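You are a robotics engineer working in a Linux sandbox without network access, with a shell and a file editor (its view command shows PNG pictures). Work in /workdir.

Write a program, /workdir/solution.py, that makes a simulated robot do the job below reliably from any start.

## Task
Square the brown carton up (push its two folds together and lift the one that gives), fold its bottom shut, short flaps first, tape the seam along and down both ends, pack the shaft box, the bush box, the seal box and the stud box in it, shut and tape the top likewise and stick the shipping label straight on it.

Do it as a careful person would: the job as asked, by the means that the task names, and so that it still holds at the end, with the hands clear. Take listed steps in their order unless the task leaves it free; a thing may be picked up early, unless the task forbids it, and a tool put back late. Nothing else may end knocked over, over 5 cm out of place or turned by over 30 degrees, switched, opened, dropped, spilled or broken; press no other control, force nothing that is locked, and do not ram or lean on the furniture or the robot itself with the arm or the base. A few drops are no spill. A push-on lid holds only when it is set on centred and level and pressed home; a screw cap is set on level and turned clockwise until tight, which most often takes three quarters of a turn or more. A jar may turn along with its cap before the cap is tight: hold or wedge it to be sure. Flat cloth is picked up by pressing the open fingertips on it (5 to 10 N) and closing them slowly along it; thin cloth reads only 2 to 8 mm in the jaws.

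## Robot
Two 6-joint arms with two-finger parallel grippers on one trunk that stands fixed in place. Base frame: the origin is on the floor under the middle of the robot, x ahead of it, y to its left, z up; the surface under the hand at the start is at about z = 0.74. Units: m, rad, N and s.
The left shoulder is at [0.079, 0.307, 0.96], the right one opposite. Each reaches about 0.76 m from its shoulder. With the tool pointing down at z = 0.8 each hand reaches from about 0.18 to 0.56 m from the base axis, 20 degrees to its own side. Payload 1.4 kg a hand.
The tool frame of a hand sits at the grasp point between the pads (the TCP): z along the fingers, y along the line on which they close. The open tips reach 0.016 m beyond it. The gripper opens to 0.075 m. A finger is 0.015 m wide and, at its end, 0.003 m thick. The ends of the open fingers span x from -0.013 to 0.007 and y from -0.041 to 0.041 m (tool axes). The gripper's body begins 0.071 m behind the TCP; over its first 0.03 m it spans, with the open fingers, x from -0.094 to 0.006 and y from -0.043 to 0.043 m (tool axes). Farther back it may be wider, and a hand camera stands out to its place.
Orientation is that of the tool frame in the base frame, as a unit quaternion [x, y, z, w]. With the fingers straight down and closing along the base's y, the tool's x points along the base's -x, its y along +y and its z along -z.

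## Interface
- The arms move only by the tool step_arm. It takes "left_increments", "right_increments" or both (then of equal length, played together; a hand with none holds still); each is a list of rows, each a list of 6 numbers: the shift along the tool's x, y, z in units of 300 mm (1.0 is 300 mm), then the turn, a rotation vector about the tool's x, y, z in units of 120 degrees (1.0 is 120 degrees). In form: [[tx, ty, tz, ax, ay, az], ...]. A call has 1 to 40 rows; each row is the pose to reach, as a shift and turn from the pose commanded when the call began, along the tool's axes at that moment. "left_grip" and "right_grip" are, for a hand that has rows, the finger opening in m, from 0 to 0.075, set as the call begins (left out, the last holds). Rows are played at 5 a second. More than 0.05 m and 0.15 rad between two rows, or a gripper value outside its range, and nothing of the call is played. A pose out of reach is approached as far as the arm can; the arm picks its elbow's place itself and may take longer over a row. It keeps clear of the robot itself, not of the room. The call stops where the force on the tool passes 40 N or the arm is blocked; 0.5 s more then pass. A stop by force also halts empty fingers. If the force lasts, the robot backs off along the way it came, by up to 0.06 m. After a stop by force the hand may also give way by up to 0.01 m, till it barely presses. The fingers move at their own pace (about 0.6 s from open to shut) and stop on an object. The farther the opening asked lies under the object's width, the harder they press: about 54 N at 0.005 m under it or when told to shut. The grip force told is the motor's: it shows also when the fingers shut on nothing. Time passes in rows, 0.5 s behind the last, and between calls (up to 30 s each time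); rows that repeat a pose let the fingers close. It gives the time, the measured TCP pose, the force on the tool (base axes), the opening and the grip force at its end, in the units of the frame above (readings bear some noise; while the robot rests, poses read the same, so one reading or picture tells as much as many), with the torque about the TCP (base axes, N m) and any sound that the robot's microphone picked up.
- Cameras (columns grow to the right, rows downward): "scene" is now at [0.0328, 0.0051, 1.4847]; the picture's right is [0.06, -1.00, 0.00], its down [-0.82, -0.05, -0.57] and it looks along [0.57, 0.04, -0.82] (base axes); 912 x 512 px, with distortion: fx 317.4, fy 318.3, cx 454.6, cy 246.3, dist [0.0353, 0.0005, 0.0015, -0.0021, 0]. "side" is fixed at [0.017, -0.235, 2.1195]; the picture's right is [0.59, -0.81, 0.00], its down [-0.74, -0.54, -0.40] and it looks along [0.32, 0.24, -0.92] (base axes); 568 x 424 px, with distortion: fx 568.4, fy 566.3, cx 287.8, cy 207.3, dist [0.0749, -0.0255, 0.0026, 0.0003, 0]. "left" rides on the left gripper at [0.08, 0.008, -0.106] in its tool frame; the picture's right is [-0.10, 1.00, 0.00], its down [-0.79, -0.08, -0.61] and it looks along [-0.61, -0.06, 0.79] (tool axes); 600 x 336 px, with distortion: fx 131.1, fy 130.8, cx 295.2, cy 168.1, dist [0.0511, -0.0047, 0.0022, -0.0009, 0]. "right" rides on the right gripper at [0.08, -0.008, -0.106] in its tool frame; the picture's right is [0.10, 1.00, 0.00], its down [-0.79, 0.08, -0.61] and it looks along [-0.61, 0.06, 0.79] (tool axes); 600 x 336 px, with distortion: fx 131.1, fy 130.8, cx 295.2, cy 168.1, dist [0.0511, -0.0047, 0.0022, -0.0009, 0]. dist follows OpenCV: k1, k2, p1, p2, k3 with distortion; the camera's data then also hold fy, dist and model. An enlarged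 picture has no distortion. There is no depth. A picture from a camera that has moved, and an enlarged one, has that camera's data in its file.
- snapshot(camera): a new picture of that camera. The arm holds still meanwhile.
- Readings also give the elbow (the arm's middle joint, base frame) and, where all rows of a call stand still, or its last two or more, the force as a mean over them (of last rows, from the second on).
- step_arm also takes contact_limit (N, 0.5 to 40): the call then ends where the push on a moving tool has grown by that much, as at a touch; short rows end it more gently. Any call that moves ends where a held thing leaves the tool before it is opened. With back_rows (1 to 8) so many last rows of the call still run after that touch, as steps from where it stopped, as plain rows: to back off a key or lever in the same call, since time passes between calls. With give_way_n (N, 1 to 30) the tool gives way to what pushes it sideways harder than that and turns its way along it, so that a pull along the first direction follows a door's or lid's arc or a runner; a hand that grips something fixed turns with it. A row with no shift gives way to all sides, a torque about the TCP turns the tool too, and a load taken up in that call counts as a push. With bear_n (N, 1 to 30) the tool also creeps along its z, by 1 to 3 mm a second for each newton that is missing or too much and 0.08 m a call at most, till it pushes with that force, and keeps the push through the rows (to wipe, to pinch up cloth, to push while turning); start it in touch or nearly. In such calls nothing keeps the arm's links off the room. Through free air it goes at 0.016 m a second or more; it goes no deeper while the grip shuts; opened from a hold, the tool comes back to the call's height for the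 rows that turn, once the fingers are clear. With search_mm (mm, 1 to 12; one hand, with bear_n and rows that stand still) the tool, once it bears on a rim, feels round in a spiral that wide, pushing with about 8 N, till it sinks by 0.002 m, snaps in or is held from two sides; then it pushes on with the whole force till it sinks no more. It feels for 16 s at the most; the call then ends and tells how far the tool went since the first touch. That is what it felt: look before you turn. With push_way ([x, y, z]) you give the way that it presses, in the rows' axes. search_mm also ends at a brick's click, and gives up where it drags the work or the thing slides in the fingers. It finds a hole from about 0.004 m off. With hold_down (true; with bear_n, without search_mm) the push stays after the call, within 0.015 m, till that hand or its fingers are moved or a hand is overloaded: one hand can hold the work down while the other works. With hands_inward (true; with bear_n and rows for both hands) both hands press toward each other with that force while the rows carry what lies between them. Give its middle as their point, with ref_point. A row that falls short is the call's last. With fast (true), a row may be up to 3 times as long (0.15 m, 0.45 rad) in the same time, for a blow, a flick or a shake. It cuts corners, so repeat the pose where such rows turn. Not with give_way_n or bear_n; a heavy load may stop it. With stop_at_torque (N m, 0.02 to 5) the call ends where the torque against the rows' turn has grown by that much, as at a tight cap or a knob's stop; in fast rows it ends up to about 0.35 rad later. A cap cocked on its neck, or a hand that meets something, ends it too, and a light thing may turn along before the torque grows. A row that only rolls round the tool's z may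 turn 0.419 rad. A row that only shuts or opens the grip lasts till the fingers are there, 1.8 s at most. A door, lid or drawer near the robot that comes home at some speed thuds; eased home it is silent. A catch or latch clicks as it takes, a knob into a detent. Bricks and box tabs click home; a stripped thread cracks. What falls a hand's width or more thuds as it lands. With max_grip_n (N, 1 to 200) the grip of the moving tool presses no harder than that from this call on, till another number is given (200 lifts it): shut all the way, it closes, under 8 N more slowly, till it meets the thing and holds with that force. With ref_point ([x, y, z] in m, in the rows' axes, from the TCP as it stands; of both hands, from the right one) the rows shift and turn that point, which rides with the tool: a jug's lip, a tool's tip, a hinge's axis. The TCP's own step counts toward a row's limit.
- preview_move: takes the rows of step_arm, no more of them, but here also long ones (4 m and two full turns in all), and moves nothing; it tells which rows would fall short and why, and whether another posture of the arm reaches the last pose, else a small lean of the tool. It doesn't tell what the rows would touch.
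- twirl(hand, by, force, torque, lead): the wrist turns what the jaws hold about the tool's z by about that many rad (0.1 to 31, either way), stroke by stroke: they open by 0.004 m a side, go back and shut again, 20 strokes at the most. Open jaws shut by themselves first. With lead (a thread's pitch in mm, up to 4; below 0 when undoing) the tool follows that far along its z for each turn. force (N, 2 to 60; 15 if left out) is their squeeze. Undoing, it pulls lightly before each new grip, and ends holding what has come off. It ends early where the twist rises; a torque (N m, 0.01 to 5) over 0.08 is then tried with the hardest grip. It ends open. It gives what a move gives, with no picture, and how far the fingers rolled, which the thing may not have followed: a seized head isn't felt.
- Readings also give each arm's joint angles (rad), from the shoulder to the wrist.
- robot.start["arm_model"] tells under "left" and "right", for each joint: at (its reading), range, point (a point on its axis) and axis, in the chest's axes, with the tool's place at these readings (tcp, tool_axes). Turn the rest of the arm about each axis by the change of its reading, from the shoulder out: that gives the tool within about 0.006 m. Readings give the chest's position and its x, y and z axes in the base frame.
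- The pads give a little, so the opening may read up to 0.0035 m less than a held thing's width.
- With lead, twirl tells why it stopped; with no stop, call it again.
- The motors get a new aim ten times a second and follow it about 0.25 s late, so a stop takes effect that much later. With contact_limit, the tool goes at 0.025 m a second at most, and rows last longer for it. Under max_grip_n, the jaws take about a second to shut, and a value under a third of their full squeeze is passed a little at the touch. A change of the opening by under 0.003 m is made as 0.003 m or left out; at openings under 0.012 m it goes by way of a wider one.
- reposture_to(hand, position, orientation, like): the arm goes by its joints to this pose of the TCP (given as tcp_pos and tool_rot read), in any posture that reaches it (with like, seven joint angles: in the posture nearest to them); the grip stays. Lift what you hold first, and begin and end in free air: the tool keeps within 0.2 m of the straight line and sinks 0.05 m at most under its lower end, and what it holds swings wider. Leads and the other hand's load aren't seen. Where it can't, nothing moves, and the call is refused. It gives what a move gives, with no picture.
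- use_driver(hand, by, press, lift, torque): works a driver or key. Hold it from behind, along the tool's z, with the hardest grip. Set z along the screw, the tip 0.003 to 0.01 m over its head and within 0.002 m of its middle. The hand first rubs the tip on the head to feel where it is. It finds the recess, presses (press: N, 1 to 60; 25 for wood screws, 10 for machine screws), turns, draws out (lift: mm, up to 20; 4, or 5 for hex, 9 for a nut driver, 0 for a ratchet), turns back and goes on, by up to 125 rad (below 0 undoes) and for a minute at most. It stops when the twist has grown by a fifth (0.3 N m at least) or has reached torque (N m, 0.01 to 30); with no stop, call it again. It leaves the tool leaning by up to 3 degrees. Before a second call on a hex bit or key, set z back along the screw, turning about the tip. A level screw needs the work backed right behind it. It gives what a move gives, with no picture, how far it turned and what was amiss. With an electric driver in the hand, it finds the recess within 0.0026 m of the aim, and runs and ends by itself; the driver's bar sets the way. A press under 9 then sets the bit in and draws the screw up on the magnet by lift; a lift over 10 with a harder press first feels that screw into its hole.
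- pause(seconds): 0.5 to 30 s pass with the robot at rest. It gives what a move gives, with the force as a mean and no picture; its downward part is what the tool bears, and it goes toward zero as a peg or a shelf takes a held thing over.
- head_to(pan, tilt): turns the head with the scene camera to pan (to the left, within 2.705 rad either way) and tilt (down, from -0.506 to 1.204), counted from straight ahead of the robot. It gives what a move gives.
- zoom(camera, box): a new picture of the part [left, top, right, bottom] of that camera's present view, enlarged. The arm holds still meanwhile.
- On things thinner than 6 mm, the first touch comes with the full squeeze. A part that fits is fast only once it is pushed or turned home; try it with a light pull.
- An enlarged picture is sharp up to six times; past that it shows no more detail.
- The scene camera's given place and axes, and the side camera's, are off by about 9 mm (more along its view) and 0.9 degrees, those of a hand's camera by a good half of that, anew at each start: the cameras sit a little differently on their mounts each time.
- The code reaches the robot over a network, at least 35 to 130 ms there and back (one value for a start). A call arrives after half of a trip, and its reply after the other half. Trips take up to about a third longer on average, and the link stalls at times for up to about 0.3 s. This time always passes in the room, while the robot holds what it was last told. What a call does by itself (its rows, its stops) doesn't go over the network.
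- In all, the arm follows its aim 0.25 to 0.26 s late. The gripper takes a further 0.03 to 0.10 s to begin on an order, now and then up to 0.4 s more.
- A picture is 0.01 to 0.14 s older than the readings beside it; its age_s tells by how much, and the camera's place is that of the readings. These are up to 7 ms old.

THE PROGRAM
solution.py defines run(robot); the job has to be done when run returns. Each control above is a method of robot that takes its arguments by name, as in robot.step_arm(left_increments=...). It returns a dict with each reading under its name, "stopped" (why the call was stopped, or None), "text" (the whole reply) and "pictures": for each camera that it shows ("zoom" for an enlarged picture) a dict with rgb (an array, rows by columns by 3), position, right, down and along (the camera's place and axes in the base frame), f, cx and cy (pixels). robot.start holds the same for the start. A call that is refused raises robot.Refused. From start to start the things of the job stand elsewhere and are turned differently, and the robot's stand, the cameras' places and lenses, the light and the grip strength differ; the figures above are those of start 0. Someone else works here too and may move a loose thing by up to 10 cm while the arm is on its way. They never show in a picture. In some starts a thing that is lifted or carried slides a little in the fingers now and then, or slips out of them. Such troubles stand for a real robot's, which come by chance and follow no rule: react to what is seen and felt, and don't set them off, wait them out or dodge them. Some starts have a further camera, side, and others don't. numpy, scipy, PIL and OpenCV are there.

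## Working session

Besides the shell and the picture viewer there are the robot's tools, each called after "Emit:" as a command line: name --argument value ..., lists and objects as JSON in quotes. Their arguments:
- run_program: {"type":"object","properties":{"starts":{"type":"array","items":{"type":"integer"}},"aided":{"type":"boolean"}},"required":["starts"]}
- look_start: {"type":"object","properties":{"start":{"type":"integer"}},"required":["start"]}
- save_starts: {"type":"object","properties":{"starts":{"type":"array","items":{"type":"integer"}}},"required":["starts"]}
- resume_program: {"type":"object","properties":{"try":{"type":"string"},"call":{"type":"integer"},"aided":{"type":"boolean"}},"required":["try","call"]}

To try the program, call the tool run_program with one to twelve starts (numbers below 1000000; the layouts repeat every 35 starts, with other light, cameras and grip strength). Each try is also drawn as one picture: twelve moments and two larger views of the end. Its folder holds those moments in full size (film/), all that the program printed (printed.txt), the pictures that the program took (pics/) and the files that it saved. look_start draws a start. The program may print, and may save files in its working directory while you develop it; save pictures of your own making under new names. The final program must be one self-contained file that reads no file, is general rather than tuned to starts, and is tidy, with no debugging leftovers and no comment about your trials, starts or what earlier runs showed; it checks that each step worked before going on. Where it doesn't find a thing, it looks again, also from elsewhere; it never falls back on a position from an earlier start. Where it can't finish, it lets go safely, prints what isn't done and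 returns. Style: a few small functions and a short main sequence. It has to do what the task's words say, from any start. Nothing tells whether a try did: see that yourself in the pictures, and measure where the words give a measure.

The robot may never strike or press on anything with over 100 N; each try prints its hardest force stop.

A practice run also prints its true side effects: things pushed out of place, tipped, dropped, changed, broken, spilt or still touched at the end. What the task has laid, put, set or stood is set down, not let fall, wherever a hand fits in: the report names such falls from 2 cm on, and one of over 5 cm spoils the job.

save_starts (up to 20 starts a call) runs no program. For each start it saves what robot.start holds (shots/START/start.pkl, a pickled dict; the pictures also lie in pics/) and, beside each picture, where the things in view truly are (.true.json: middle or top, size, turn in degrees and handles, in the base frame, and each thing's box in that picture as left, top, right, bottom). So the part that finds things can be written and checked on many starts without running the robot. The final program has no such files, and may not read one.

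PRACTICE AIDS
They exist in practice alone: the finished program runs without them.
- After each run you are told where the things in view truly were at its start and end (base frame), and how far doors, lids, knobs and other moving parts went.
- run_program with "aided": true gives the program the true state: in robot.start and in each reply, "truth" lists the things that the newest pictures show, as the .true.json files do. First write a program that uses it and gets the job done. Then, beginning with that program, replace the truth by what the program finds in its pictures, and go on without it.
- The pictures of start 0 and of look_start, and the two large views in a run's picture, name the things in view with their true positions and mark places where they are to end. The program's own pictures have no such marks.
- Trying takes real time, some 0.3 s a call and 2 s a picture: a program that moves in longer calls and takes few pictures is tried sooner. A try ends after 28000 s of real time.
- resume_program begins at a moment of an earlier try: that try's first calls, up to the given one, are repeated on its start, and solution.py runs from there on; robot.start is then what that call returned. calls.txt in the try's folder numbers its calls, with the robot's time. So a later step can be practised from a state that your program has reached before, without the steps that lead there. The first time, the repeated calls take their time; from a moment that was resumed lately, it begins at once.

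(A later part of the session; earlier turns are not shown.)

```bash
cd /workdir && cat src/e_job.py | sed -n 1,520p
```

```text
# ---------------------------------------------------------------- picking and placing

def pick(rig, hand, name, grasp, width, force):
    """Takes a thing by this grasp (a pose in its frame) and lifts it a little; False if the jaws missed it."""
    place, gun = rig.places[name], name == 'gun'
    T, above = place @ grasp, (0.07 if gun else 0.055) * Z
    behind = moved(T, -0.022 * gun * place[:3, 0])
    rig.travel(hand, moved(behind, above), min(0.075, width + 0.03))
    if has_moved(rig, hand, name):
        return False
    rig.track({hand: [moved(behind, above - 0.015 * Z), behind] + [T] * gun}, cap=3)
    rig.grip(hand, 0, force)
    rig.shift(**{hand: above - 0.017 * Z})
    if abs(rig.opening(hand) - width) > 0.007:
        rig.move({hand: T})
        rig.grip(hand, 0.075)
        rig.shift(**{hand: above})
        return False
    rig.holds[hand], rig.grasps[hand], rig.load[hand] = name, grasp, balls_of(name, np.linalg.inv(grasp))
    del rig.blocks[name]
    return True


def persist(rig, action):
    """Does something with a thing in the hand, and begins anew if the thing slips out."""
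    for _ in range(4):
        try:
            return action()
        except Slipped as slip:
            print(slip)
            rig.withdraw()
            find(rig, slip.name)
    raise Trouble('a thing kept slipping from the fingers')


def release(rig, hand, place, spread=0.03):
    name = rig.holds.pop(hand)
    rig.grip(hand, min(0.075, rig.opening(hand) + spread))
    rig.load[hand] = NOTHING
    note(rig, name, place)


def set_down(rig, hand, place):
    T, up = place @ rig.grasps[hand], 0.075 if rig.holds[hand] == 'gun' else 0.065
    rig.travel(hand, moved(T, 0.04 * Z), step=0.03)
    rig.track({hand: moved(T, 0.015 * Z)}, tries=2)
    rig.move({hand: [moved(rig.told[hand], -0.015 * Z), moved(T, -0.002 * Z)]}, 0.008)
    release(rig, hand, place)
    rig.shift(**{hand: up * Z})


def on_table(rig, points):
    """How far the outermost of these points lies inside the table's edges."""
    return -clearance(np.c_[points[:, :2], np.full((len(points), 2), [-1, 0])][:, None], [rig.table]).max()


def spots(xs, ys, yaws, z=TABLE):
    return [flat(x, y, yaw, z) for x in xs for y in ys for yaw in yaws]


def slide(rig, paths, down, cap):
    """Sets the fingertips down on a thing, and takes it along their paths from where they come to stand."""
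    for hand, path in paths.items():
        rig.travel(hand, moved(path[0], 0.03 * Z), 0)
    rig.track({hand: moved(path[0], 0.012 * Z) for hand, path in paths.items()}, cap=3, tries=2)
    rig.slacken(*paths)
    rig.move({hand: [path[0], pushing(hand, path[0], -down * Z)] for hand, path in paths.items()}, 0.01)
    offsets = {hand: (tip_of(rig.at(hand)) - tip_of(path[0])) * [1, 1, 0] for hand, path in paths.items()}
    count = min(map(len, paths.values()))
    for k in (*range(1, count), count - 1):
        ways = {hand: unit_rows(tip_of(path[k]) - tip_of(path[k - 1])) for hand, path in paths.items()}
        rig.track({hand: rig.level(hand, moved(path[k], offsets[hand] + 0.005 * ways[hand])) for hand, path in paths.items()},
                  cap, step=0.012, push={hand: 2 * way - down * Z for hand, way in ways.items()})
    rig.shift(**dict.fromkeys(paths, 0.05 * Z))


def drag(rig, start, goal, points, down):
    """Slides the carton with a fingertip of each hand on its top, at the first of that hand's points that serves."""
    longest = max(np.linalg.norm(put(goal, point) - put(start, point)) for hand in HANDS for point in points[hand])
    places = [between(start, goal, s) for s in np.linspace(0, 1, 2 * int(longest / 0.05) + 3)]
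    paths, some = {}, slice(None, None, len(places) // 2)
    for hand in HANDS:
        def room(path):
            between_arms = min((apart([left], [right]) for left, right in zip(paths.get('left', [])[some], path[some])), default=1)
            return min(0.012, between_arms - 0.005, rig.rate(hand, [moved(T, up * Z) for T in path[some] for up in (0.01, 0.035)], ('carton',)))

        paths[hand] = best([[tip(put(C, point), aim(-azimuth * SIGN[hand], lean)) for C in places]
                            for point in points[hand] for lean in (20, 10, 30) for azimuth in (45, 20, 70, 0)], room, -0.007)
    slide(rig, paths, down, 4.5)


# ---------------------------------------------------------------- the gun

TAPING_GRASP = pose(HANDLE, aim(180))


def plain_grasp(lean):
    return pose(HANDLE, aim(0, lean))


def gun_room(rig, place, grasps):
    """Room to spare for the gun at this place, and for the hand at these grasps."""
    balls = balls_of('gun', moved(place, 0.012 * Z))
    room = clearance(balls[None], rig.obstacles(('gun', 'table')))[0]
    return min(room, on_table(rig, balls[6:]), *(rig.rate('right', moved(place @ G, up * Z), ('gun',), 0.05) + 0.3 * (up - 0.01) for G in grasps for up in (0.01, 0.05)))


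def take_gun(rig, grasp):
    for _ in range(4):
        if 'right' in rig.holds:
            return
        find(rig, 'gun')
        if not pick(rig, 'right', 'gun', grasp, 0.022, 200):
            rig.retire('right')
    if 'right' not in rig.holds:
        raise Trouble('the tape gun could not be taken')


def move_gun(rig, grasp, place):
    def carry():
        take_gun(rig, grasp)
        set_down(rig, 'right', place)

    persist(rig, carry)


def turning_place(rig, C, height, lean):
    """The room at the place on the carton where the gun can lie so that the hand can take it either way round, and that place."""
    def room(T):
        poses = [moved(T @ G, up * Z) for G in (plain_grasp(lean), TAPING_GRASP) for up in (0.02, 0.055)]
        spare = 0.1 * margin('right', poses)
        return spare - 0.05 if spare < 0 else min(clearance(balls_of('gun', T)[None], rig.obstacles(('gun', 'carton', 'table')))[0], rig.rate('right', poses, ('gun', 'carton'), 0.05))

    xs, ys = (np.arange(-0.06, 0.07, 0.03), np.arange(-0.24, 0.04, 0.03)) if height < 0.05 else ((-0.03, 0), (-0.06, -0.03, 0, 0.03))
    places = [pose(put(C, [x, y, height]), turn(Z, yaw)) @ pose([-0.03, 0, 0]) for x in xs for y in ys for yaw in range(-100, -20, 10)]
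    return highest(places, room)


def park_gun(rig):
    """Lays the gun, held for taping, as far to the right as there is room."""
    places = spots(np.arange(0.25, 0.6, 0.03), np.arange(-0.63, -0.1, 0.03), range(75, 300, 15))
    places = sorted((T for T in places if margin('right', T @ TAPING_GRASP) > 0.12), key=lambda T: balls_of('gun', T)[:, 1].max())
    place = next((T for T in places if gun_room(rig, T, [TAPING_GRASP]) > 0.012), None)
    if place is None:
        raise Trouble('there is no room for the tape gun')
    move_gun(rig, TAPING_GRASP, place)


def home_lean(rig, ignore=()):
    return best((15, 25, 8, 0), lambda lean: min(0.015, rig.rate('right', [moved(rig.places['gun home'] @ plain_grasp(lean), up * Z) for up in (0, 0.065)], ('gun', 'table') + ignore)))


def ready_gun(rig):
    """Turns the gun round, since the wrist can tape with it only when it holds it back to front."""
    lean = home_lean(rig)
    move_gun(rig, plain_grasp(lean), turning_place(rig, rig.places['carton'], 0.012, lean)[1])
    park_gun(rig)


FINISHING = [C for yaw in (25, 0, 90) for C in spots((0.44, 0.48, 0.41), (0.05, 0.09, 0.13), [yaw])]


def return_gun(rig):
    """Lays the gun where it was found; if need be, it is first turned round again on the finished carton."""
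    def room(C):
        beside = clearance(balls_of('gun', home)[None], [block(C, *SHAPES['top shut'][0])])[0]
        return min(0.018, standing_room(rig, C, 0.1), beside - 0.025, turning_place(rig, C, top, lean)[0])

    home, top, lean = rig.places['gun home'], CREASE['top'] + 0.003, home_lean(rig, ('carton',))
    if rig.places['gun'][2, 3] < TABLE + 0.05 and not near(rig.places['gun'], home, 0.1, 45):
        C = slide_shut(rig, 'top shut', best(FINISHING, room), lambda C, tries: room(C) > 0.01 - 0.003 * tries)
        rig.retire('left')
        move_gun(rig, TAPING_GRASP, turning_place(rig, C, top, lean)[1])
    for _ in range(3):
        move_gun(rig, plain_grasp(lean), home)
        rig.retire()
        if near(find(rig, 'gun'), home, 0.03, 20):
            return
    raise Trouble('the tape gun does not lie where it was found')


# ---------------------------------------------------------------- squaring and turning

def at_fold(C, hand, point, lean=45):
    return C @ tip(point, turn(X, -lean * SIGN[hand]) @ aim(0))


def fold_at(angle):
    """The right fold of the carton as it is opened."""
    return np.array([0, -0.12, 0.004]) + 0.168 * turn(X, -angle) @ -Y


def clamp(C, hand, centre, pitch, out=0.0):
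    """Fingertips against an end wall."""
    R = turn(Y, pitch) @ axes(turn(X, -78 * SIGN[hand]) @ -Z, Z)
    return C @ tip(centre + (0.12 + out) * SIGN[hand] * Y - 0.005 * R[:, 0], R)


# For each quarter turn: the tilts (0 is bottom up), how far the bottom reaches, the grip point and the jaws' opening.
# The carton may pivot on the fingertips, so it is gripped toward the side that is to come up. Number 0 only carries it.
TURNS = {0: ((0, 0), DEPTH + FLAP, np.array([0, 0, 0.02]), 0.05),
         1: ((-90, 0), DEPTH + FLAP, np.array([-0.026, 0, 0.008]), 0.013),
         2: ((0, -90), DEPTH + 0.004, np.array([0.042, 0, 0]), 0.013),
         3: ((-90, -180), DEPTH + 0.004, np.array([0.031, 0, 0.008]), 0.013)}


def quarter_turn(number, start, goal):
    """Frames, grip points and angles by which the carton is turned."""
    tilts, bottom, grip, _ = TURNS[number]

    def height(tilt):
        up = np.cos(np.radians(tilt))
        return max(-up * bottom, up * (DEPTH + FLAP)) + 0.089 * abs(np.sin(np.radians(tilt)))

    shares = np.r_[0, np.linspace(0, 1, 10), 1]
    lifts = np.r_[0, 0.015, np.full(9, 0.027 if number else 0.015), 0]
    turned = shares * (tilts[1] - tilts[0])
    return [(between(start, goal, s), (height(tilts[0] + a) + lift) * Z + turn(Y, a) @ grip, a + 90 * (number != 1))
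            for s, a, lift in zip(shares, turned, lifts)]


def turn_plan(rig, number, start, goal, ignore=()):
    """The room that a quarter turn leaves, and each hand's best roll for it."""
    stages, rolls, spare = quarter_turn(number, start, goal), {}, 1

    def rate(hand, roll):
        poses = [clamp(C, hand, p, a + roll) for C, p, a in stages[4:9:2]]
        poses += [clamp(C, hand, p, a + roll, out) for C, p, a in (stages[0], stages[-1]) for out in (0, 0.02)]
        return rig.rate(hand, poses, ('carton',) + ignore, TURNS[number][3])

    for hand in HANDS[::-1]:
        room, rolls[hand] = max((rate(hand, roll), roll) for roll in (-90, -75, -60, -45))
        spare = min(spare, room)
        if ignore and spare < -0.01:
            break
    return spare, rolls


def stations():
    """Places where the carton faces the robot, so that both hands reach it alike."""
    return [flat(x, y, np.degrees(np.arctan2(y, x - 0.06)) + skew)
            for x in (0.39, 0.42, 0.45, 0.48) for y in np.arange(0, 0.21, 0.03) for skew in (-6, -3, 0, 3)]


def outline(C, low, high):
    return put(C, [[x, y, 0] for x in (low[0], high[0]) for y in (low[1], high[1])])


def standing_room(rig, C, half):
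    """Room round the carton that reaches so far across, and how safely it stands on the table."""
    rim = np.vstack([rod([x, -0.125, 0.03], [x, 0.125, 0.03], 0, 4) for x in (-half, half)])
    return min(clearance(np.c_[put(C, rim[:, :3]), rim[:, 3]][None], rig.obstacles(('carton', 'table', *BOXES)))[0],
               on_table(rig, outline(C, [-0.04, -0.12], [0.04, 0.12])) - 0.015)


def rate_station(rig, C):
    room = min(standing_room(rig, C, 0.137), 0.01 + 0.1 * pinch_hold('bottom', 1, [(C, 0)])[0])
    return room if room < -0.02 else min(room, short_flap_room(rig, C, 'bottom') + 0.004, *(turn_plan(rig, n, C, C, tuple(BOXES))[0] for n in (1, 2, 3)))


def rate_bench(rig, C):
    """How well the open carton stands for packing and for folding its short top flaps."""
    return min(standing_room(rig, C, 0.1), 0.1 * margin('left', inside(C, 'stud box', *PACKING['stud box'][:2], 0.02, 0)),
               0.1 * pinch_hold('top', -1, [(C, 0), (C, TRAP)])[0], short_flap_room(rig, C, 'top'))


def rate_squaring(rig, C, station):
    boxes = tuple(BOXES)
    poses = {'left': [at_fold(C, 'left', [0, 0.14, 0.02]), at_fold(C, 'left', [0, 0.12, 0.03], 62)],
             'right': [nudge(C, 0.01, 0, 0.03), cradle(C, 10, 0.06), cradle(C, 90), cradle(C, 135)]}
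    rim = np.vstack([rod([x, -0.29, 0.02], [x, 0.12, 0.02], 0, 9) for x in (-0.137, 0, 0.137)])
    room = clearance(np.c_[put(C, rim[:, :3]), rim[:, 3]][None], rig.obstacles(boxes + ('carton', 'table')))[0]
    spare = min(room, on_table(rig, outline(C, [-0.05, -0.29], [0.05, 0.14])) - 0.01,
                *(rig.rate(hand, poses[hand], boxes + ('carton', 'table')) for hand in HANDS))
    return spare - 0.02 if spare < -0.02 else min(spare, turn_plan(rig, 1, C, station, boxes)[0])


def flat_room(C):
    return block(C, [-0.145, -0.3, 0], [0.145, 0.135, 0.2])


def best_place(options, score, least):
    """The best of these places on the table, made better yet by small steps."""
    rough = best(options, score, least)
    return flat(*climb(lambda values: score(flat(*values)), np.r_[rough[:2, 3], yaw_of(rough)], (0.01, 0.015, 3), 2)[1])


def choose_places(rig):
    """Where the carton is turned, where it is packed, where it is squared and where it is taped."""
    def squaring_score(C):
        return (min(rate_squaring(rig, C, station), 0.012) - 0.01 * gap(C, rig.places['carton'])[0]
                - 0.002 * sum(stands_clear(name, rig.places[name], ([flat_room(C)], None)) < 0 for name in awkward))

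    station = best_place(stations(), lambda C: min(rate_station(rig, C), 0.01) - 0.02 * gap(C, flat(0.44, 0, 0))[0], -0.02)
    bench = best([station] + spots((0.39, 0.42, 0.45), (0, 0.04, 0.08), (0, 8)), lambda C: min(rate_bench(rig, C), 0.01) - 0.01 * gap(C, station)[0], 0)
    awkward = [name for name in BOXES if not box_grasps(rig, name, rig.places[name])]
    squaring = best_place(spots(np.arange(0.38, 0.49, 0.02), np.arange(0, 0.22, 0.03), range(-1, 24, 6)), squaring_score, -0.02)
    rig.places.update(station=station, bench=bench, squaring=squaring, **{end + ' taping': taping_place(rig, end, bench) for end in CREASE})


LEFT_FOLD, RUN_UP, JAWS = 0.121 * Y, 0.016 * Y, 0.028


def squeeze(C, right, fold, force, left_lean=38, lift=1):
    """Commands under which the right hand, at this pose, pushes its fold toward the left fingertip."""
    way = C[:3, :3] @ unit(LEFT_FOLD - fold) * force
    return {'left': pushing('left', at_fold(C, 'left', LEFT_FOLD, left_lean), -way * [0.85, 0.85, 0] - (2 + 0.25 * force) * Z),
            'right': pushing('right', right, way + lift * Z)}


def span(rig):
    return np.linalg.norm(tip_of(rig.at('left')) - tip_of(rig.at('right')))


def nudge(C, jaws, angle, out=0.0):
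    """The right hand with its upper fingertip in the middle of the fold; at angle 0 the lower one is on the table."""
    reach = (jaws / 2 + 0.003) * np.sqrt(0.5)
    return at_fold(C, 'right', fold_at(angle) + [0, -0.002 - reach - out, reach - 0.006])


def meet_folds(rig, C, jaws):
    """Stands the left fingertip on the table as a stop and pushes the carton up to it; C is where it then lies."""
    poses = {'left': at_fold(C, 'left', LEFT_FOLD, 38), 'right': nudge(C, jaws, 0, 0.03)}
    for hand, T in poses.items():
        rig.travel(hand, moved(T, 0.035 * Z), jaws * (hand == 'right'))
    rig.track({hand: moved(T, 0.012 * Z) for hand, T in poses.items()}, cap=3)
    rig.move({hand: [T, pushing(hand, T, -(7 if hand == 'left' else 3) * Z)] for hand, T in poses.items()}, 0.008)
    hover = (rig.at('right')[2, 3] - poses['right'][2, 3] + 0.002) * Z
    rig.track({'right': [moved(nudge(C, jaws, 0, out), hover) for out in (0.03, 0.015)]}, cap=2, step=0.008)
    log('hover', hover[2], rig.at('right')[2, 3] - poses['right'][2, 3] - hover[2], tip_of(rig.at('left'))[2])
    return rig.move(squeeze(C, moved(nudge(C, jaws, 0), hover), fold_at(0), 10, lift=0), 0.006)


def press_folds(rig, C, jaws, stages):
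    steps = [squeeze(C, nudge(C, jaws, angle), fold_at(angle), force) for angle, force in stages]
    rig.move({hand: [step[hand] for step in steps] for hand in HANDS}, 0.008)


def crack_open(rig, C, jaws):
    """Pushes the folds together and lifts the right one, which gives; False if the carton stayed flat."""
    if not meet_folds(rig, C, jaws):
        return False
    before = span(rig)
    for stages in (((2, 24), (2, 24), (5, 24), (5, 24), (9, 22)), ((16, 16), (22, 12), (27, 10))):
        press_folds(rig, C, jaws, stages)
        log('crack', true_shear(rig), round(1000 * (span(rig) - before), 1))
        if span(rig) < before - 0.025:
            return False
    for stages in (((33, 8.5), (40, 7.5)), ((50, 7), (60, 6.5))):
        if span(rig) > before - 0.005:
            press_folds(rig, C, jaws, ((20, 4), (5, 2)))
            return False
        press_folds(rig, C, jaws, stages)
        log('crack', true_shear(rig), round(1000 * (span(rig) - before), 1))
    return True


def cradle(C, angle, out=0.0):
    """The right jaws, open by JAWS, astride the right fold."""
    below = max(angle, 45)
    lower = JAWS * np.sqrt(0.5) / np.sin(np.radians(below)) * turn(X, -below) @ Y
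    return at_fold(C, 'right', fold_at(angle) + lower + JAWS / 2 * turn(X, -45) @ Z - out * Y)


def lift_fold(rig, C, angles):
    """Lifts the fold in the right jaws through these angles; False if the carton does not follow."""
    steps = [squeeze(C, cradle(C, a), fold_at(a), np.interp(a, [10, 22, 30, 45, 60, 90], [18, 14, 11.5, 8.5, 6.5, 4.5]),
                     np.interp(a, [10, 30, 75, 105], [38, 45, 45, 62])) for a in angles]
    rig.insist({hand: [step[hand] for step in steps] for hand in HANDS}, 0.009, {'right': JAWS})
    log('lift', angles[-1], true_shear(rig), rig.at('right')[:3, 3] - cradle(C, angles[-1])[:3, 3], tip_of(rig.at('left')) - put(C, LEFT_FOLD), round(span(rig), 3))
    if span(rig) < np.linalg.norm(LEFT_FOLD - fold_at(angles[-1])) + 0.03:
        return True
    rig.insist({'right': [cradle(C, a) for a in np.linspace(angles[-1], 10, 6)]}, 0.012)
    rig.grip('right', 0.07)
    rig.insist({'right': cradle(C, 10, 0.07)}, 0.012)
    return False


def take_fold(rig, C, shear):
    """Stands the left fingertip down as a stop and lifts the fold of a carton that is ajar already."""
    stop, angle = at_fold(C, 'left', LEFT_FOLD, 38), max(13, shear)
    rig.travel('left', moved(stop, 0.035 * Z), 0)
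    rig.move({'left': [stop, pushing('left', stop, -7 * Z)]}, 0.008)
    rig.travel('right', cradle(C, angle, 0.07), 0.07)
    rig.move({'right': [cradle(C, angle, 0.05), cradle(C, angle, RUN_UP[1])]}, 0.012)
    rig.grip('right', JAWS)
    return all(lift_fold(rig, C, (a,)) for a in (14, 22, 30, 45, 60) if a > shear)


def square_up(rig):
    """Opens the carton and bends it past square, so that it springs back to square."""
    for jaws in (0.007, 0.01, 0.004, 0.007, 0.01, None):
        C, shear = find_tube(rig)
        if abs(shear - 90) < 12:
            return C @ pose(-WIDTH * np.cos(np.radians(shear)) * Y)
        if jaws is None or shear > 90:
            raise Trouble('the carton could not be squared')
        C = (place_flat(rig) if shear < 15 else C) @ pose(RUN_UP)
        opened = crack_open(rig, C, jaws) if shear < 5.5 else take_fold(rig, C, shear)
        if opened and all(lift_fold(rig, C, angles) for angles in ((75,), (90, 105), (120,), (130,))):
            rig.call('pause', seconds=30)
            rig.insist({'right': [cradle(C, a) for a in (120, 105, 90)] + [backed(cradle(C, 85), 0.04)]}, 0.012)
            rig.insist({'left': at_fold(C, 'left', LEFT_FOLD + [0, 0.03, 0.004], 62)}, 0.012)
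            rig.shift(left=C[:3, :3] @ [0, 0.03, 0.06])
        else:
            rig.shift(left=C[:3, :3] @ [0, 0.02, 0.05], right=C[:3, :3] @ [0, -0.05, 0.03])


def can_turn(rig, number, C, least=-0.035):
    return near(C, rig.places['station'], 0.025, 9) or turn_plan(rig, number, C, rig.places['station'])[0] > least


def turn_over(rig, number, start, shape):
    """Turns the carton by a quarter between both hands and sets it down at the station, where it should have this shape."""
    rolls = turn_plan(rig, number, start, rig.places['station'])[1]
    log('turn', number, turn_plan(rig, number, start, rig.places['station'])[0], rolls)
    plan, gives = quarter_turn(number, start, rig.places['station']), dict.fromkeys(HANDS, 0.0)

    def poses(stages, out=0.0, force=0.0):
        return {hand: [pushing(hand, clamp(C, hand, p, a + rolls[hand], gives[hand] + out), -force * SIGN[hand] * C[:3, 1]) for C, p, a in stages]
                for hand in HANDS}

    for hand, (T,) in poses(plan[:1], 0.02).items():
        rig.travel(hand, T, TURNS[number][3])
    rig.move(poses(plan[:1]), 0.012)
    rig.move(poses(plan[:1], force=6), 0.011)
    gives = {hand: np.clip(SIGN[hand] * start[:3, 1] @ (tip_of(rig.at(hand)) - tip_of(T)), -0.025, 0.025) for hand, (T,) in poses(plan[:1]).items()}
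    log(' gives', gives)
    for stages in (plan[:2], plan[2:7], plan[7:-1], plan[-1:]):
        rig.insist(poses(stages, force=6.3), 0.011)
        log(' turning', turn_report(rig, stages[-1]))
    rig.move(poses(plan[-1:], 0.008), 0.006)
    rig.move(poses(plan[-1:], 0.04))
    note(rig, 'carton', rig.places['station'], shape)


def turn_bottom_up(rig):
    C = square_up(rig)
    if not can_turn(rig, 1, C):
        raise Trouble('the carton lies where it cannot be turned')
    turn_over(rig, 1, C, 'bottom open')
    if not stands_up(rig):
        raise Trouble('the carton did not turn')


# ---------------------------------------------------------------- the flaps

TRAP = 47   # bent so far, a long flap stays over the short ones


def on_flap(C, end, way, angle, R, out, aside, up=0.068):
    """The hand, turned by R, with its fingertip on the outside of the flap that folds this way."""
    crease = CREASE[end] * Z - way * [WIDTH, LENGTH, 0] - 0.0035 * abs(way[1]) * Z
    return C @ tip(crease + aside + turn(np.cross(Z, way), angle) @ (up * Z - out * way), R)


def short_flap(C, end, hand, skew, angle, out=0.002):
    R = aim(-90 * SIGN[hand] + skew, np.interp(angle, [0, 30, 70, 97, 130, 155], [60, 45, 45, 32, 24, 15]))
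    return on_flap(C, end, -SIGN[hand] * Y, angle, R, out, 0.025 * (end == 'top' and hand == 'right') * X)


def short_flap_skew(rig, C, end, hand):
    """The room that a hand has at its short flap, and how far it is best turned for it."""
    return max((min(0.012, rig.rate(hand, [short_flap(C, end, hand, skew, *at) for at in ((0, 0.04), (30, 0.06), (70,), (97,), (125,), (155,))], ('carton', *BOXES)))
                - 1e-5 * abs(skew), skew) for skew in (0, -12, 12, -24, 24))


def short_flap_room(rig, C, end):
    return min(short_flap_skew(rig, C, end, hand)[0] for hand in HANDS)


def long_flap(C, end, hand, angle, out=0.003, azimuth=-125, up=0.068):
    """The left fingertip on the outside of the far long flap, or the right one on that of the near one."""
    aims = ((azimuth, 50, 0), (-90, 25, -22)) if hand == 'left' else ((0, 65, 0), (0, 35, 0))
    R = aim(*(np.interp(angle, [0, 90], pair) for pair in zip(*aims)))
    return on_flap(C, end, -SIGN[hand] * X, angle, R, out, 0, up)


def pinch(C, end, hold, angle, out=0.0):
    """The left jaws round a long flap's edge; the hold tells which flap (1 is the far one), where along it and the hand's lean."""
    side, along, lean = hold
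    return C @ pose([side * WIDTH, along, CREASE[end]], turn(Y, -side * angle)) @ pose((0.072 + 0.004 * (lean > 70) + out) * Z, aim(-90, lean))


def pinch_hold(end, side, stages):
    """The margin that the joints can keep through stages of the carton's place and the flap's angle, and the hold to take.

    A hand that leans much may meet the flap's edge with its body, so that is the last choice."""
    holds = [(side, *way) for way in ((0.06, 50), (0.02, 50), (0.06, 62), (0.02, 56), (0.02, 62), (0.03, 68), (0.02, 75))]
    margins = {hold: min(0.15, margin('left', [pinch(C, end, hold, angle, out) for C, angle in stages for out in (0, 0.04)])) for hold in holds}
    return max(margins.values()), max(holds, key=lambda hold: min(margins[hold], 0.15 if hold[2] < 65 else 0.05))


def take_flap(rig, C, end, hold, angle):
    rig.travel('left', pinch(C, end, hold, angle, 0.04), 0.07)
    rig.track({'left': [pinch(C, end, hold, angle, out) for out in (0.025, 0)]}, cap=3)
    if rig.grip('left', 0) > 0.012:
        log('REGRIP', hold, rig.opening('left'))
        rig.grip('left', 0.06)
        rig.track({'left': pinch(C, end, hold, angle, 0.007)}, cap=3, tries=2)
        rig.grip('left', 0)


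def leave_flap(rig, C, end, hold, angle):
    rig.grip('left', 0.05)
    rig.shift(left=pinch(C, end, hold, angle, 0.02)[:3, 3] - pinch(C, end, hold, angle)[:3, 3])
    rig.track({'left': pinch(C, end, hold, angle, 0.052)}, cap=3, tries=2)


def bend(rig, on, spans, cap=12, force=0, brace=None):
    """Bends flaps through their spans of angles; the fingertips wait for the card, so as not to slide down it.

    brace gives the hand that keeps the carton in place meanwhile, its pose and how hard it bears down."""
    angle, last, stalls = min(a for a, _ in spans.values()), max(b for _, b in spans.values()), 0
    for _ in range(8 + int(last - angle) // 8):
        goals, ways, push = {}, {}, {}
        for hand, span in spans.items():
            a = np.clip(angle, *span)
```

```bash
cd /workdir && cat src/e_job.py | sed -n 520,900p
```

```text
            a = np.clip(angle, *span)
            goals[hand], ways[hand] = on(hand, a), unit(tip_of(on(hand, a + 1)) - tip_of(on(hand, a - 1)))
            push[hand] = force * min(1, (a - span[0]) / 28) * ways[hand]
        if brace:
            (hand, T, down), (bender,) = brace, spans
            goals[hand], ways[hand] = rig.level(hand, T) if down else T, ways[bender] * [-1, -1, 0]
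            push[hand] = max(push[bender], rig.force(bender) * (down > 0), key=ways[bender].dot) * [-1, -1, 0] - down * Z
        rig.track(goals, cap, push=push)
        lag = sum((tip_of(T) - tip_of(rig.at(hand))) @ ways[hand] for hand, T in goals.items()) / len(spans) / 0.0012
        log(' bend', round(angle), round(lag))
        stalls = (stalls + 1) * (lag > 19)
        if angle == last and lag < 6 or stalls > 3:
            return
        angle = min(last, angle + np.clip(20 - lag, 0, 14))


def bend_short_flaps(rig, end):
    """Bends both flaps far in and holds them, since card springs back; over the boxes the near long flap traps the right one."""
    C, angles = on_station(rig) if end == 'bottom' else on_bench(rig), rig.flaps
    deepest = {'left': 155, 'right': 155} if end == 'bottom' else {'left': 146, 'right': 97}
    skews = {hand: short_flap_skew(rig, C, end, hand)[1] for hand in HANDS}
    first = {hand: np.clip(angles[hand] - 10, -5, 70) for hand in HANDS}

    def on(hand, *at):
        return short_flap(C, end, hand, skews[hand], *at)

    def leave(*hands):
        rig.insist({hand: [on(hand, a) for a in np.linspace(deepest[hand], 45, 8)] + [on(hand, 30, 0.06)] for hand in hands}, 0.025)

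    for hand in HANDS:
        rig.travel(hand, on(hand, first[hand], 0.04), 0)
    rig.track({hand: on(hand, first[hand], 0.015) for hand in HANDS}, cap=3)
    note(rig, 'carton', C, end + ' folded')
    ahead = max(HANDS, key=first.get)
    if abs(first['left'] - first['right']) > 25:
        first[ahead] = 97
        bend(rig, on, {ahead: (angles[ahead], 97)})
    bend(rig, on, {hand: (first[hand], deepest[hand]) for hand in HANDS})
    rig.call('pause', seconds=30)
    if end == 'bottom':
        leave(*HANDS)
    else:
        leave('left')
        trap_short_flap(rig, max(0, angles['near']), lambda: leave('right'))
    rig.retire()


def trap_short_flap(rig, upright, make_room):
    """Bends the near long flap over the short one that the right hand holds down, and keeps it there till that hand has made room."""
    C = find_held_carton(rig, 'top folded')
    hold = pinch_hold('top', -1, [(C, upright), (C, TRAP)])[1]
    take_flap(rig, C, 'top', hold, upright)
    rig.track({'left': [pinch(C, 'top', hold, a) for a in (*np.linspace(upright, TRAP, 5)[1:], TRAP)]}, cap=4, step=0.01)
    rig.call('pause', seconds=10)
    make_room()
    rig.track({'left': [pinch(C, 'top', hold, a) for a in (38, 28)]}, cap=4, step=0.01)
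    leave_flap(rig, C, 'top', hold, 28)


def fold_short_flaps(rig, end):
    for tries in range(4):
        find_carton(rig)
        if rig.flaps['left'] > 76 and rig.flaps['right'] > 89 - 4 * max(tries, 1):
            return
        if tries < 3:
            bend_short_flaps(rig, end)
    raise Trouble('the short flaps would not stay in')


def swing_to(rig, end, goal):
    """Slides and turns the open carton, which has just been seen, by one of its long flaps.

    Where it is then seen tells how far across it the left fingertips lie from their readings."""
    C = rig.places['carton']
    for tries in range(3):
        if near(C, goal, 0.015 + 0.004 * tries, 4.5 + 1.5 * tries):
            break
        places, angles = [between(C, goal, s) for s in np.linspace(0, 1, 6)], {1: rig.flaps['far'], -1: rig.flaps['near']}
        holds = [pinch_hold(end, side, [(T, angle) for T in (*places[::2], goal)]) for side, angle in angles.items()]
        hold = max(holds, key=lambda pair: min(pair[0], 0.03) - 0.001 * angles[pair[1][0]] + 0.02 * pair[1][0])[1]
        rig.retire('right')
        take_flap(rig, C, end, hold, angles[hold[0]])
        rig.track({'left': [pinch(T, end, hold, angles[hold[0]]) for T in places[1:] + [goal]]}, cap=6, step=0.012)
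        pinched = tip_of(rig.at('left'))
        leave_flap(rig, goal, end, hold, angles[hold[0]])
        note(rig, 'carton', goal, rig.shape)
        C = find_carton(rig)
        if hold[0] == 1 and angles[1] < 12:
            rig.astray = WIDTH - 0.002 - put(np.linalg.inv(C), pinched)[0]
            log('astray', rig.astray)
    return C


def on_bench(rig):
    """Where the upright carton, which has just been seen, stands after it has been moved to the bench if need be."""
    return rig.places['carton'] if rate_bench(rig, rig.places['carton']) > 0.003 else swing_to(rig, 'top', rig.places['bench'])


def on_station(rig):
    """Where the carton, just seen bottom up, stands after it has been squared at the station if need be.

    It shears at a touch while its flaps are up, so it is carried between both hands, which squares it too."""
    station = rig.places['station']
    for _ in range(3):
        C = rig.places['carton']
        if abs(rig.skew) < 4.5 and (near(C, station, 0.015, 4) or short_flap_room(rig, C, 'bottom') > 0):
            break
        if min(rig.flaps[hand] for hand in HANDS) > 60:
            return swing_to(rig, 'bottom', station)
        if can_turn(rig, 0, C):
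            turn_over(rig, 0, C, rig.shape)
            find_carton(rig)
        else:
            swing_to(rig, 'bottom', station)
    return rig.places['carton']


def long_flap_azimuth(rig, C, end, ignore=()):
    """The room that the hands have at the long flaps, and from where the left one best comes."""
    right = [long_flap(C, end, 'right', *at) for at in ((0, 0.035), (35, 0.05), (60,), (88,))]
    brace = [long_flap(C, end, 'right', a, 0, up=0.04) for a in (0, 28)]

    def room(azimuth):
        left = [long_flap(C, end, 'left', *at, azimuth=azimuth) for at in ((0, 0.035), (35, 0.05), (45,), (88,))]
        return min(0.012, rig.rate('left', left, ('carton', *ignore)), apart(left, brace) - 0.005, apart(left[-1:], right)) - 1e-5 * azimuth

    spare, azimuth = highest((-155, -145, -135, -125, -115), room)
    return min(spare, rig.rate('right', right, ('carton', *ignore))), azimuth


def bend_long_flaps(rig, C, end, angles):
    """Bends one long flap down after the other, and the other hand keeps the carton from sliding away."""
    def on(hand, angle, out=0.003, up=0.068):
        return long_flap(C, end, hand, angle, out, azimuth, up)

    azimuth = long_flap_azimuth(rig, C, end)[1]
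    for hand in HANDS[::-1]:
        rig.travel(hand, on(hand, angles[hand], 0.035), 0.04 * (hand == 'right'))
    rig.track({'right': on('right', angles['right'], 0.015, 0.04)}, cap=3)
    brace = 'right', on('right', angles['right'], 0, 0.04), 0
    for hand in HANDS:
        rig.slacken(hand)
        rig.track({hand: on(hand, angles[hand], 0.015)}, cap=3)
        bend(rig, on, {hand: (angles[hand] - 5, 88)}, 7, 4.5, brace)
        brace = hand, on(hand, 88), 11
        rig.slacken(hand)
        rig.move({hand: pushing(hand, on(hand, 88), -11 * Z)}, 0.012)
    rig.call('pause', seconds=4)
    rig.move({hand: [on(hand, a) for a in (75, 62, 50)] + [on(hand, 35, 0.05)] for hand in HANDS}, 0.02)


def fold_long_flaps(rig, end):
    """Turns the carton to where it is taped, and bends its long flaps until they stay half shut.

    If neither of them has given, a short flap has risen between them and is bent in again."""
    for tries in range(4):
        C = find_carton(rig)
        if tries in (1, 2) and max(rig.flaps['far'], rig.flaps['near']) < 30:
            bend_short_flaps(rig, end)
            C = find_carton(rig)
        if rig.flaps['far'] < 25 or not near(C, rig.places[end + ' taping'], 0.045, 15):
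            C = swing_to(rig, end, rig.places[end + ' taping'])
        if min(rig.flaps['far'], rig.flaps['near']) > 40:
            return note(rig, 'carton', C, end + ' ajar')
        if tries < 3:
            bend_long_flaps(rig, C, end, {'left': rig.flaps['far'], 'right': rig.flaps['near']})
            rig.retire()
    raise Trouble('the long flaps would not stay down')


# ---------------------------------------------------------------- taping

def gun_on(C, end, along, up, tilt):
    """The right hand's pose with the roller's middle at this place on the seam's plane."""
    R = turn(X, tilt) @ np.column_stack([-Z, -Y, -X])
    return C @ pose([0, along, CREASE[end] + 0.0035 + up] - R @ ROLLER, R) @ TAPING_GRASP


def press_on(C, end, across, along, R, up=0.0):
    return C @ tip([across, along, CREASE[end] + 0.0035 + up], R)


# The fingertips grip only while they stand within some 40 degrees of square to the card.
FIRST_HOLD = (0, 0.088, aim(-90, 34))
STROKE = ((-0.165, -0.06, -3), (-0.162, 0.035, -3), (0, 0.012, -25), (0.12, 0.012, -48), (0.152, 0.018, -48),
          (0.137, -0.065, -48), (0.15, -0.06, -20))


def side_hold(rig, C, end):
    """The room that the left hand has while the gun goes down the left end, and how it best holds the carton then."""
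    def room(hold):
        left = arm_balls('left', joints('left', press_on(C, end, *hold)), hand_balls(0))
        return min(0.015, clearance(left, [], arm)[0] - 0.028, clearance(left, [], gun)[0]) - 0.07 * hold[1]

    q = np.array([joints('right', gun_on(C, end, *at)) for at in STROKE[2:]])
    arm, gun = (arm_balls('right', q, balls).reshape(-1, 4) for balls in (hand_balls(0.022), balls_of('gun', np.linalg.inv(TAPING_GRASP))))
    holds = [(0.06, along, aim(*angles)) for along in (0, 0.04, 0.08)
             for angles in ((-90, 25, -22), (-90, 15, -28), (-110, 28, -18), (-135, 33, -8), (-160, 34, 0))]
    holds = [hold for hold in holds if rig.rate('left', [press_on(C, end, *hold, up) for up in (0, 0.05)], ('carton', *BOXES)) > 0.01]
    return highest(holds, room)


def taping_place(rig, end, station):
    def score(C):
        ignore = ('carton', 'table', 'gun') + tuple(BOXES)
        hold = press_on(C, end, *FIRST_HOLD)
        spare = min(0.025, standing_room(rig, C, 0.1),
                    rig.rate('right', [gun_on(C, end, *at) for at in STROKE], ignore, 0.022, balls_of('gun', np.linalg.inv(TAPING_GRASP))),
                    0.2 * pinch_hold(end, 1, [(C, 0)])[0], rig.rate('left', [pushing('left', hold, -14 * Z), moved(hold, 0.085 * Z)], ignore, 0.055))
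        if spare < -0.005:
            return spare
        return min(spare, long_flap_azimuth(rig, C, end, ignore)[0], side_hold(rig, C, end)[0]) + 0.1 * spare + 0.002 * (1 - gap(C, station)[1])

    return best(spots(np.arange(0.36, 0.52, 0.03), np.arange(-0.09, 0.07, 0.03), (45, 53, 60, 67)), score, -0.005)


def hold_down(rig, C, end, hold, stages, push):
    """Presses on the top with both left fingers, through stages of height and opening, and gives the hand's pose."""
    rig.travel('left', press_on(C, end, *hold, stages[0][0]), stages[0][1])
    for up, opening in stages[1:]:
        rig.track({'left': press_on(C, end, *hold, up)}, cap=12, grip={'left': opening})
    rig.move({'left': pushing('left', press_on(C, end, *hold, 0.003), C[:3, :3] @ push)}, 0.01)
    log('hold', tip_of(rig.at('left'))[2] - C[2, 3] - CREASE[end] - 0.0035, rig.force('left'), flaps(truth(rig)))
    return press_on(C, end, *hold, 0.003)


class Stroke:
    """The roller's run over the carton; what it touches and what the camera sees tell how far, in the gun's frame, it is off its readings."""

    def __init__(self, rig, C, end):
        self.rig, self.C, self.end = rig, C, end
        self.error, self.doubt = np.zeros(3), 0.015 ** 2 * np.eye(3)
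        self.sag, self.pull, self.across, self.brace = np.zeros(6), np.zeros(3), 0.0, None

    def seam(self):
        return moved(self.C, (CREASE[self.end] + 0.0035) * Z)

    def gun(self):
        return self.rig.at('right') @ np.linalg.inv(TAPING_GRASP)

    def place(self):
        """Where the roller's middle is, across, along and above the seam."""
        return put(np.linalg.inv(self.seam()) @ self.gun(), ROLLER + self.error)

    def learn(self, ways, point, drift=0.0):
        """Takes in that the roller's middle lies level with the point in each of these ways, in which it may have drifted so far."""
        ways = np.atleast_2d(ways) @ self.gun()[:3, :3]
        self.doubt += 0.004 ** 2 * np.eye(3) + drift ** 2 * ways.T @ ways
        gain = self.doubt @ ways.T @ np.linalg.inv(ways @ self.doubt @ ways.T + 0.002 ** 2 * np.eye(len(ways)))
        self.error += gain @ ways @ (put(np.linalg.inv(self.gun()), point) - ROLLER - self.error)
        self.doubt -= gain @ ways @ self.doubt

    def sight(self, least=0.42):
        found = find_roller(self.rig, put(self.seam(), self.place()), least)
        if found is not None:
            self.learn(*found)

    def roll(self, along, up, tilt, push=(0, 0), tries=1, step=0.01):
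        """Runs the roller to this place, pushing along and up with these forces and pulling as the tape asks.

        The left hand, if it braces the carton, takes up half of the push along."""
        free, R = np.r_[0, push] == 0, self.C[:3, :3]
        gun = moved(gun_on(self.C, self.end, along, up, tilt), self.across * R[:, 0]) @ np.linalg.inv(TAPING_GRASP) @ pose(-self.error)
        T, q = gun @ TAPING_GRASP, joints('right', gun @ TAPING_GRASP)
        J = R.T @ jacobian('right', q, put(gun, ROLLER))
        for _ in range(tries):
            self.pull *= free
            lead = J.T @ (self.pull + np.r_[0, push]) / STIFFNESS + lead_for('right', T, 4.5 * Z, put(gun, [0.03, 0, 0.029]))
            goals = {'right': tool('right', q + lead + self.sag)}
            if self.brace is not None:
                goals['left'] = pushing('left', self.brace, R @ [0, 1.5 - push[0] / 2, -14])
            self.rig.insist(goals, step)
            miss = free * ([self.across, along, up] - self.place())
            self.pull = np.clip(self.pull + 0.7 * np.linalg.solve(J / STIFFNESS @ J.T, miss), -9, 9)
            log('roll', (along, up, tilt), push, roller_report(self.rig, self.C, self.end), 'est', (self.place() * 1000).round(), 'pull', self.pull.round(1), self.rig.heard[-12:])
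            if np.linalg.norm(miss) < 0.004:
                break
        return T

    def settle(self, *at):
        """Goes to a place in free air and learns how far the arm sags there."""
        T = self.roll(*at, step=0.02)
        self.sag += 0.8 * (joints('right', T) - joints('right', self.rig.at('right')))
        self.pull = np.zeros(3)

    def touch(self, along, up, tilt, push):
        """Bears on the carton and learns where its face is."""
        self.roll(along, up, tilt, push)
        k = 1 if push[0] else 2
        if abs(self.place()[k] - (along, up)[k - 1]) > 0.036:
            raise Trouble('the roller missed the carton')
        self.learn(self.C[:3, k], put(self.seam(), [0, along, up]), 0.008)
        self.roll(along, self.place()[2] if k == 1 else up, tilt, push)


WALL = LENGTH + 0.0145   # where the roller's middle is as it bears on an end wall


def bring_gun(rig, end):
    """Holds the long flaps down with the left hand and brings the gun over the carton's right end."""
    take_gun(rig, TAPING_GRASP)
    C = find_carton(rig, end + ' ajar')
    hold = (np.clip(-rig.astray, -0.011, 0.011), *FIRST_HOLD[1:])
    hold_down(rig, C, end, hold, ((0.085, 0.075), (0.048, 0.075), (0.034, 0.073), (0.024, 0.063), (0.014, 0.056), (0.005, 0.051)), [0, -3, -14])
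    C = find_held_carton(rig, end + ' shut')
    rig.travel('right', gun_on(C, end, -0.15, 0.05, -3), step=0.035)
    return Stroke(rig, C, end)


def tape_right_end(rig, stroke):
    """Rolls up the right end, and again a little aside if the tape is not heard to unwind."""
    for stroke.across in (0.005, 0.016, -0.008):
        stroke.settle(-0.16, 0.03, -3)
        stroke.sight()
        stroke.roll(-0.163, -0.064, -3, tries=2, step=0.02)
        stroke.touch(-WALL, -0.064, -3, (7, 0))
        for up in (-0.04, -0.016):
            stroke.roll(-WALL, up, -3, (7, 0))
        if 'rip' in rig.heard:
            break
        stroke.pull = np.zeros(3)
        stroke.roll(-0.16, -0.016, -3)
    stroke.across = 0.0
    stroke.roll(-WALL, 0.028, -3, tries=3)
    stroke.sight()
    stroke.roll(-0.109, 0.028, -3, tries=4)


def tape_seam(rig, stroke):
    """Rolls along the seam; half way the left hand makes room and holds the carton by its far flap."""
    stroke.touch(-0.109, 0.0125, -3, (0, -7))
    stroke.sight()
    for along, tilt in ((-0.08, -6), (-0.05, -10), (-0.02, -15)):
        stroke.roll(along, 0.0125, tilt, (0, -7))
    rig.shift(left=0.05 * Z)
    stroke.brace = hold_down(rig, stroke.C, stroke.end, side_hold(rig, stroke.C, stroke.end)[1], ((0.04, 0), (0.01, 0)), [0, 1.5, -14])
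    stroke.C = find_held_carton(rig, stroke.end + ' shut')
    for along, tilt in ((0.02, -28), (0.05, -40), (0.08, -48)):
        stroke.sight(0.62)
        stroke.roll(along, 0.0125, tilt, (0, -7))
    stroke.touch(0.09, 0.0125, -48, (0, -7))
    stroke.sight(0.62)
    stroke.roll(0.113, 0.0125, -48, (0, -7), tries=2)


def tape_left_end(rig, stroke):
    """Rolls down the left end and tips the gun until its blade is heard to cut."""
    stroke.across = -0.006
    stroke.roll(0.152, 0.018, -48, tries=3)
    stroke.roll(0.15, -0.013, -48, tries=3)
    stroke.touch(WALL, -0.013, -48, (-7, 0))
    stroke.C, rig.heard = find_held_carton(rig, stroke.end + ' shut'), ''
    stroke.roll(WALL, -0.04, -48, (-7, 0), tries=2)
    for tilt, force in ((-20, 5), (-14, 8), (-8, 9)):
        stroke.roll(WALL, -0.064, -48, (-7, 0), tries=2)
        stroke.roll(WALL, -0.064, tilt, (-force, 0))
        if 'snap' in rig.heard:
            return
    log('NOT CUT')


def lay_tape(rig, end):
    """Lays one strip up the right end, along the seam and down the left end, and cuts it."""
    stroke, rig.heard = persist(rig, lambda: bring_gun(rig, end)), ''
    tape_right_end(rig, stroke)
    tape_seam(rig, stroke)
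    log('seam', rig.heard.count('rip'), rig.heard.count('snap'))
    tape_left_end(rig, stroke)
    stroke.pull = np.zeros(3)
    stroke.roll(0.15, -0.06, -25, step=0.015)
    stroke.brace = None
    rig.shift(left=0.05 * Z)
    rig.retire('left')
    stroke.roll(0.165, -0.055, -25, step=0.015)
    stroke.roll(0.17, 0.04, -35, step=0.02)
    log('taped', rig.heard.count('rip'), rig.heard.count('snap'), flaps(truth(rig)))


def tape(rig, end):
    """Tapes the carton, after bringing it back to its place if an earlier strip has dragged it off."""
    place = rig.places[end + ' taping']
```

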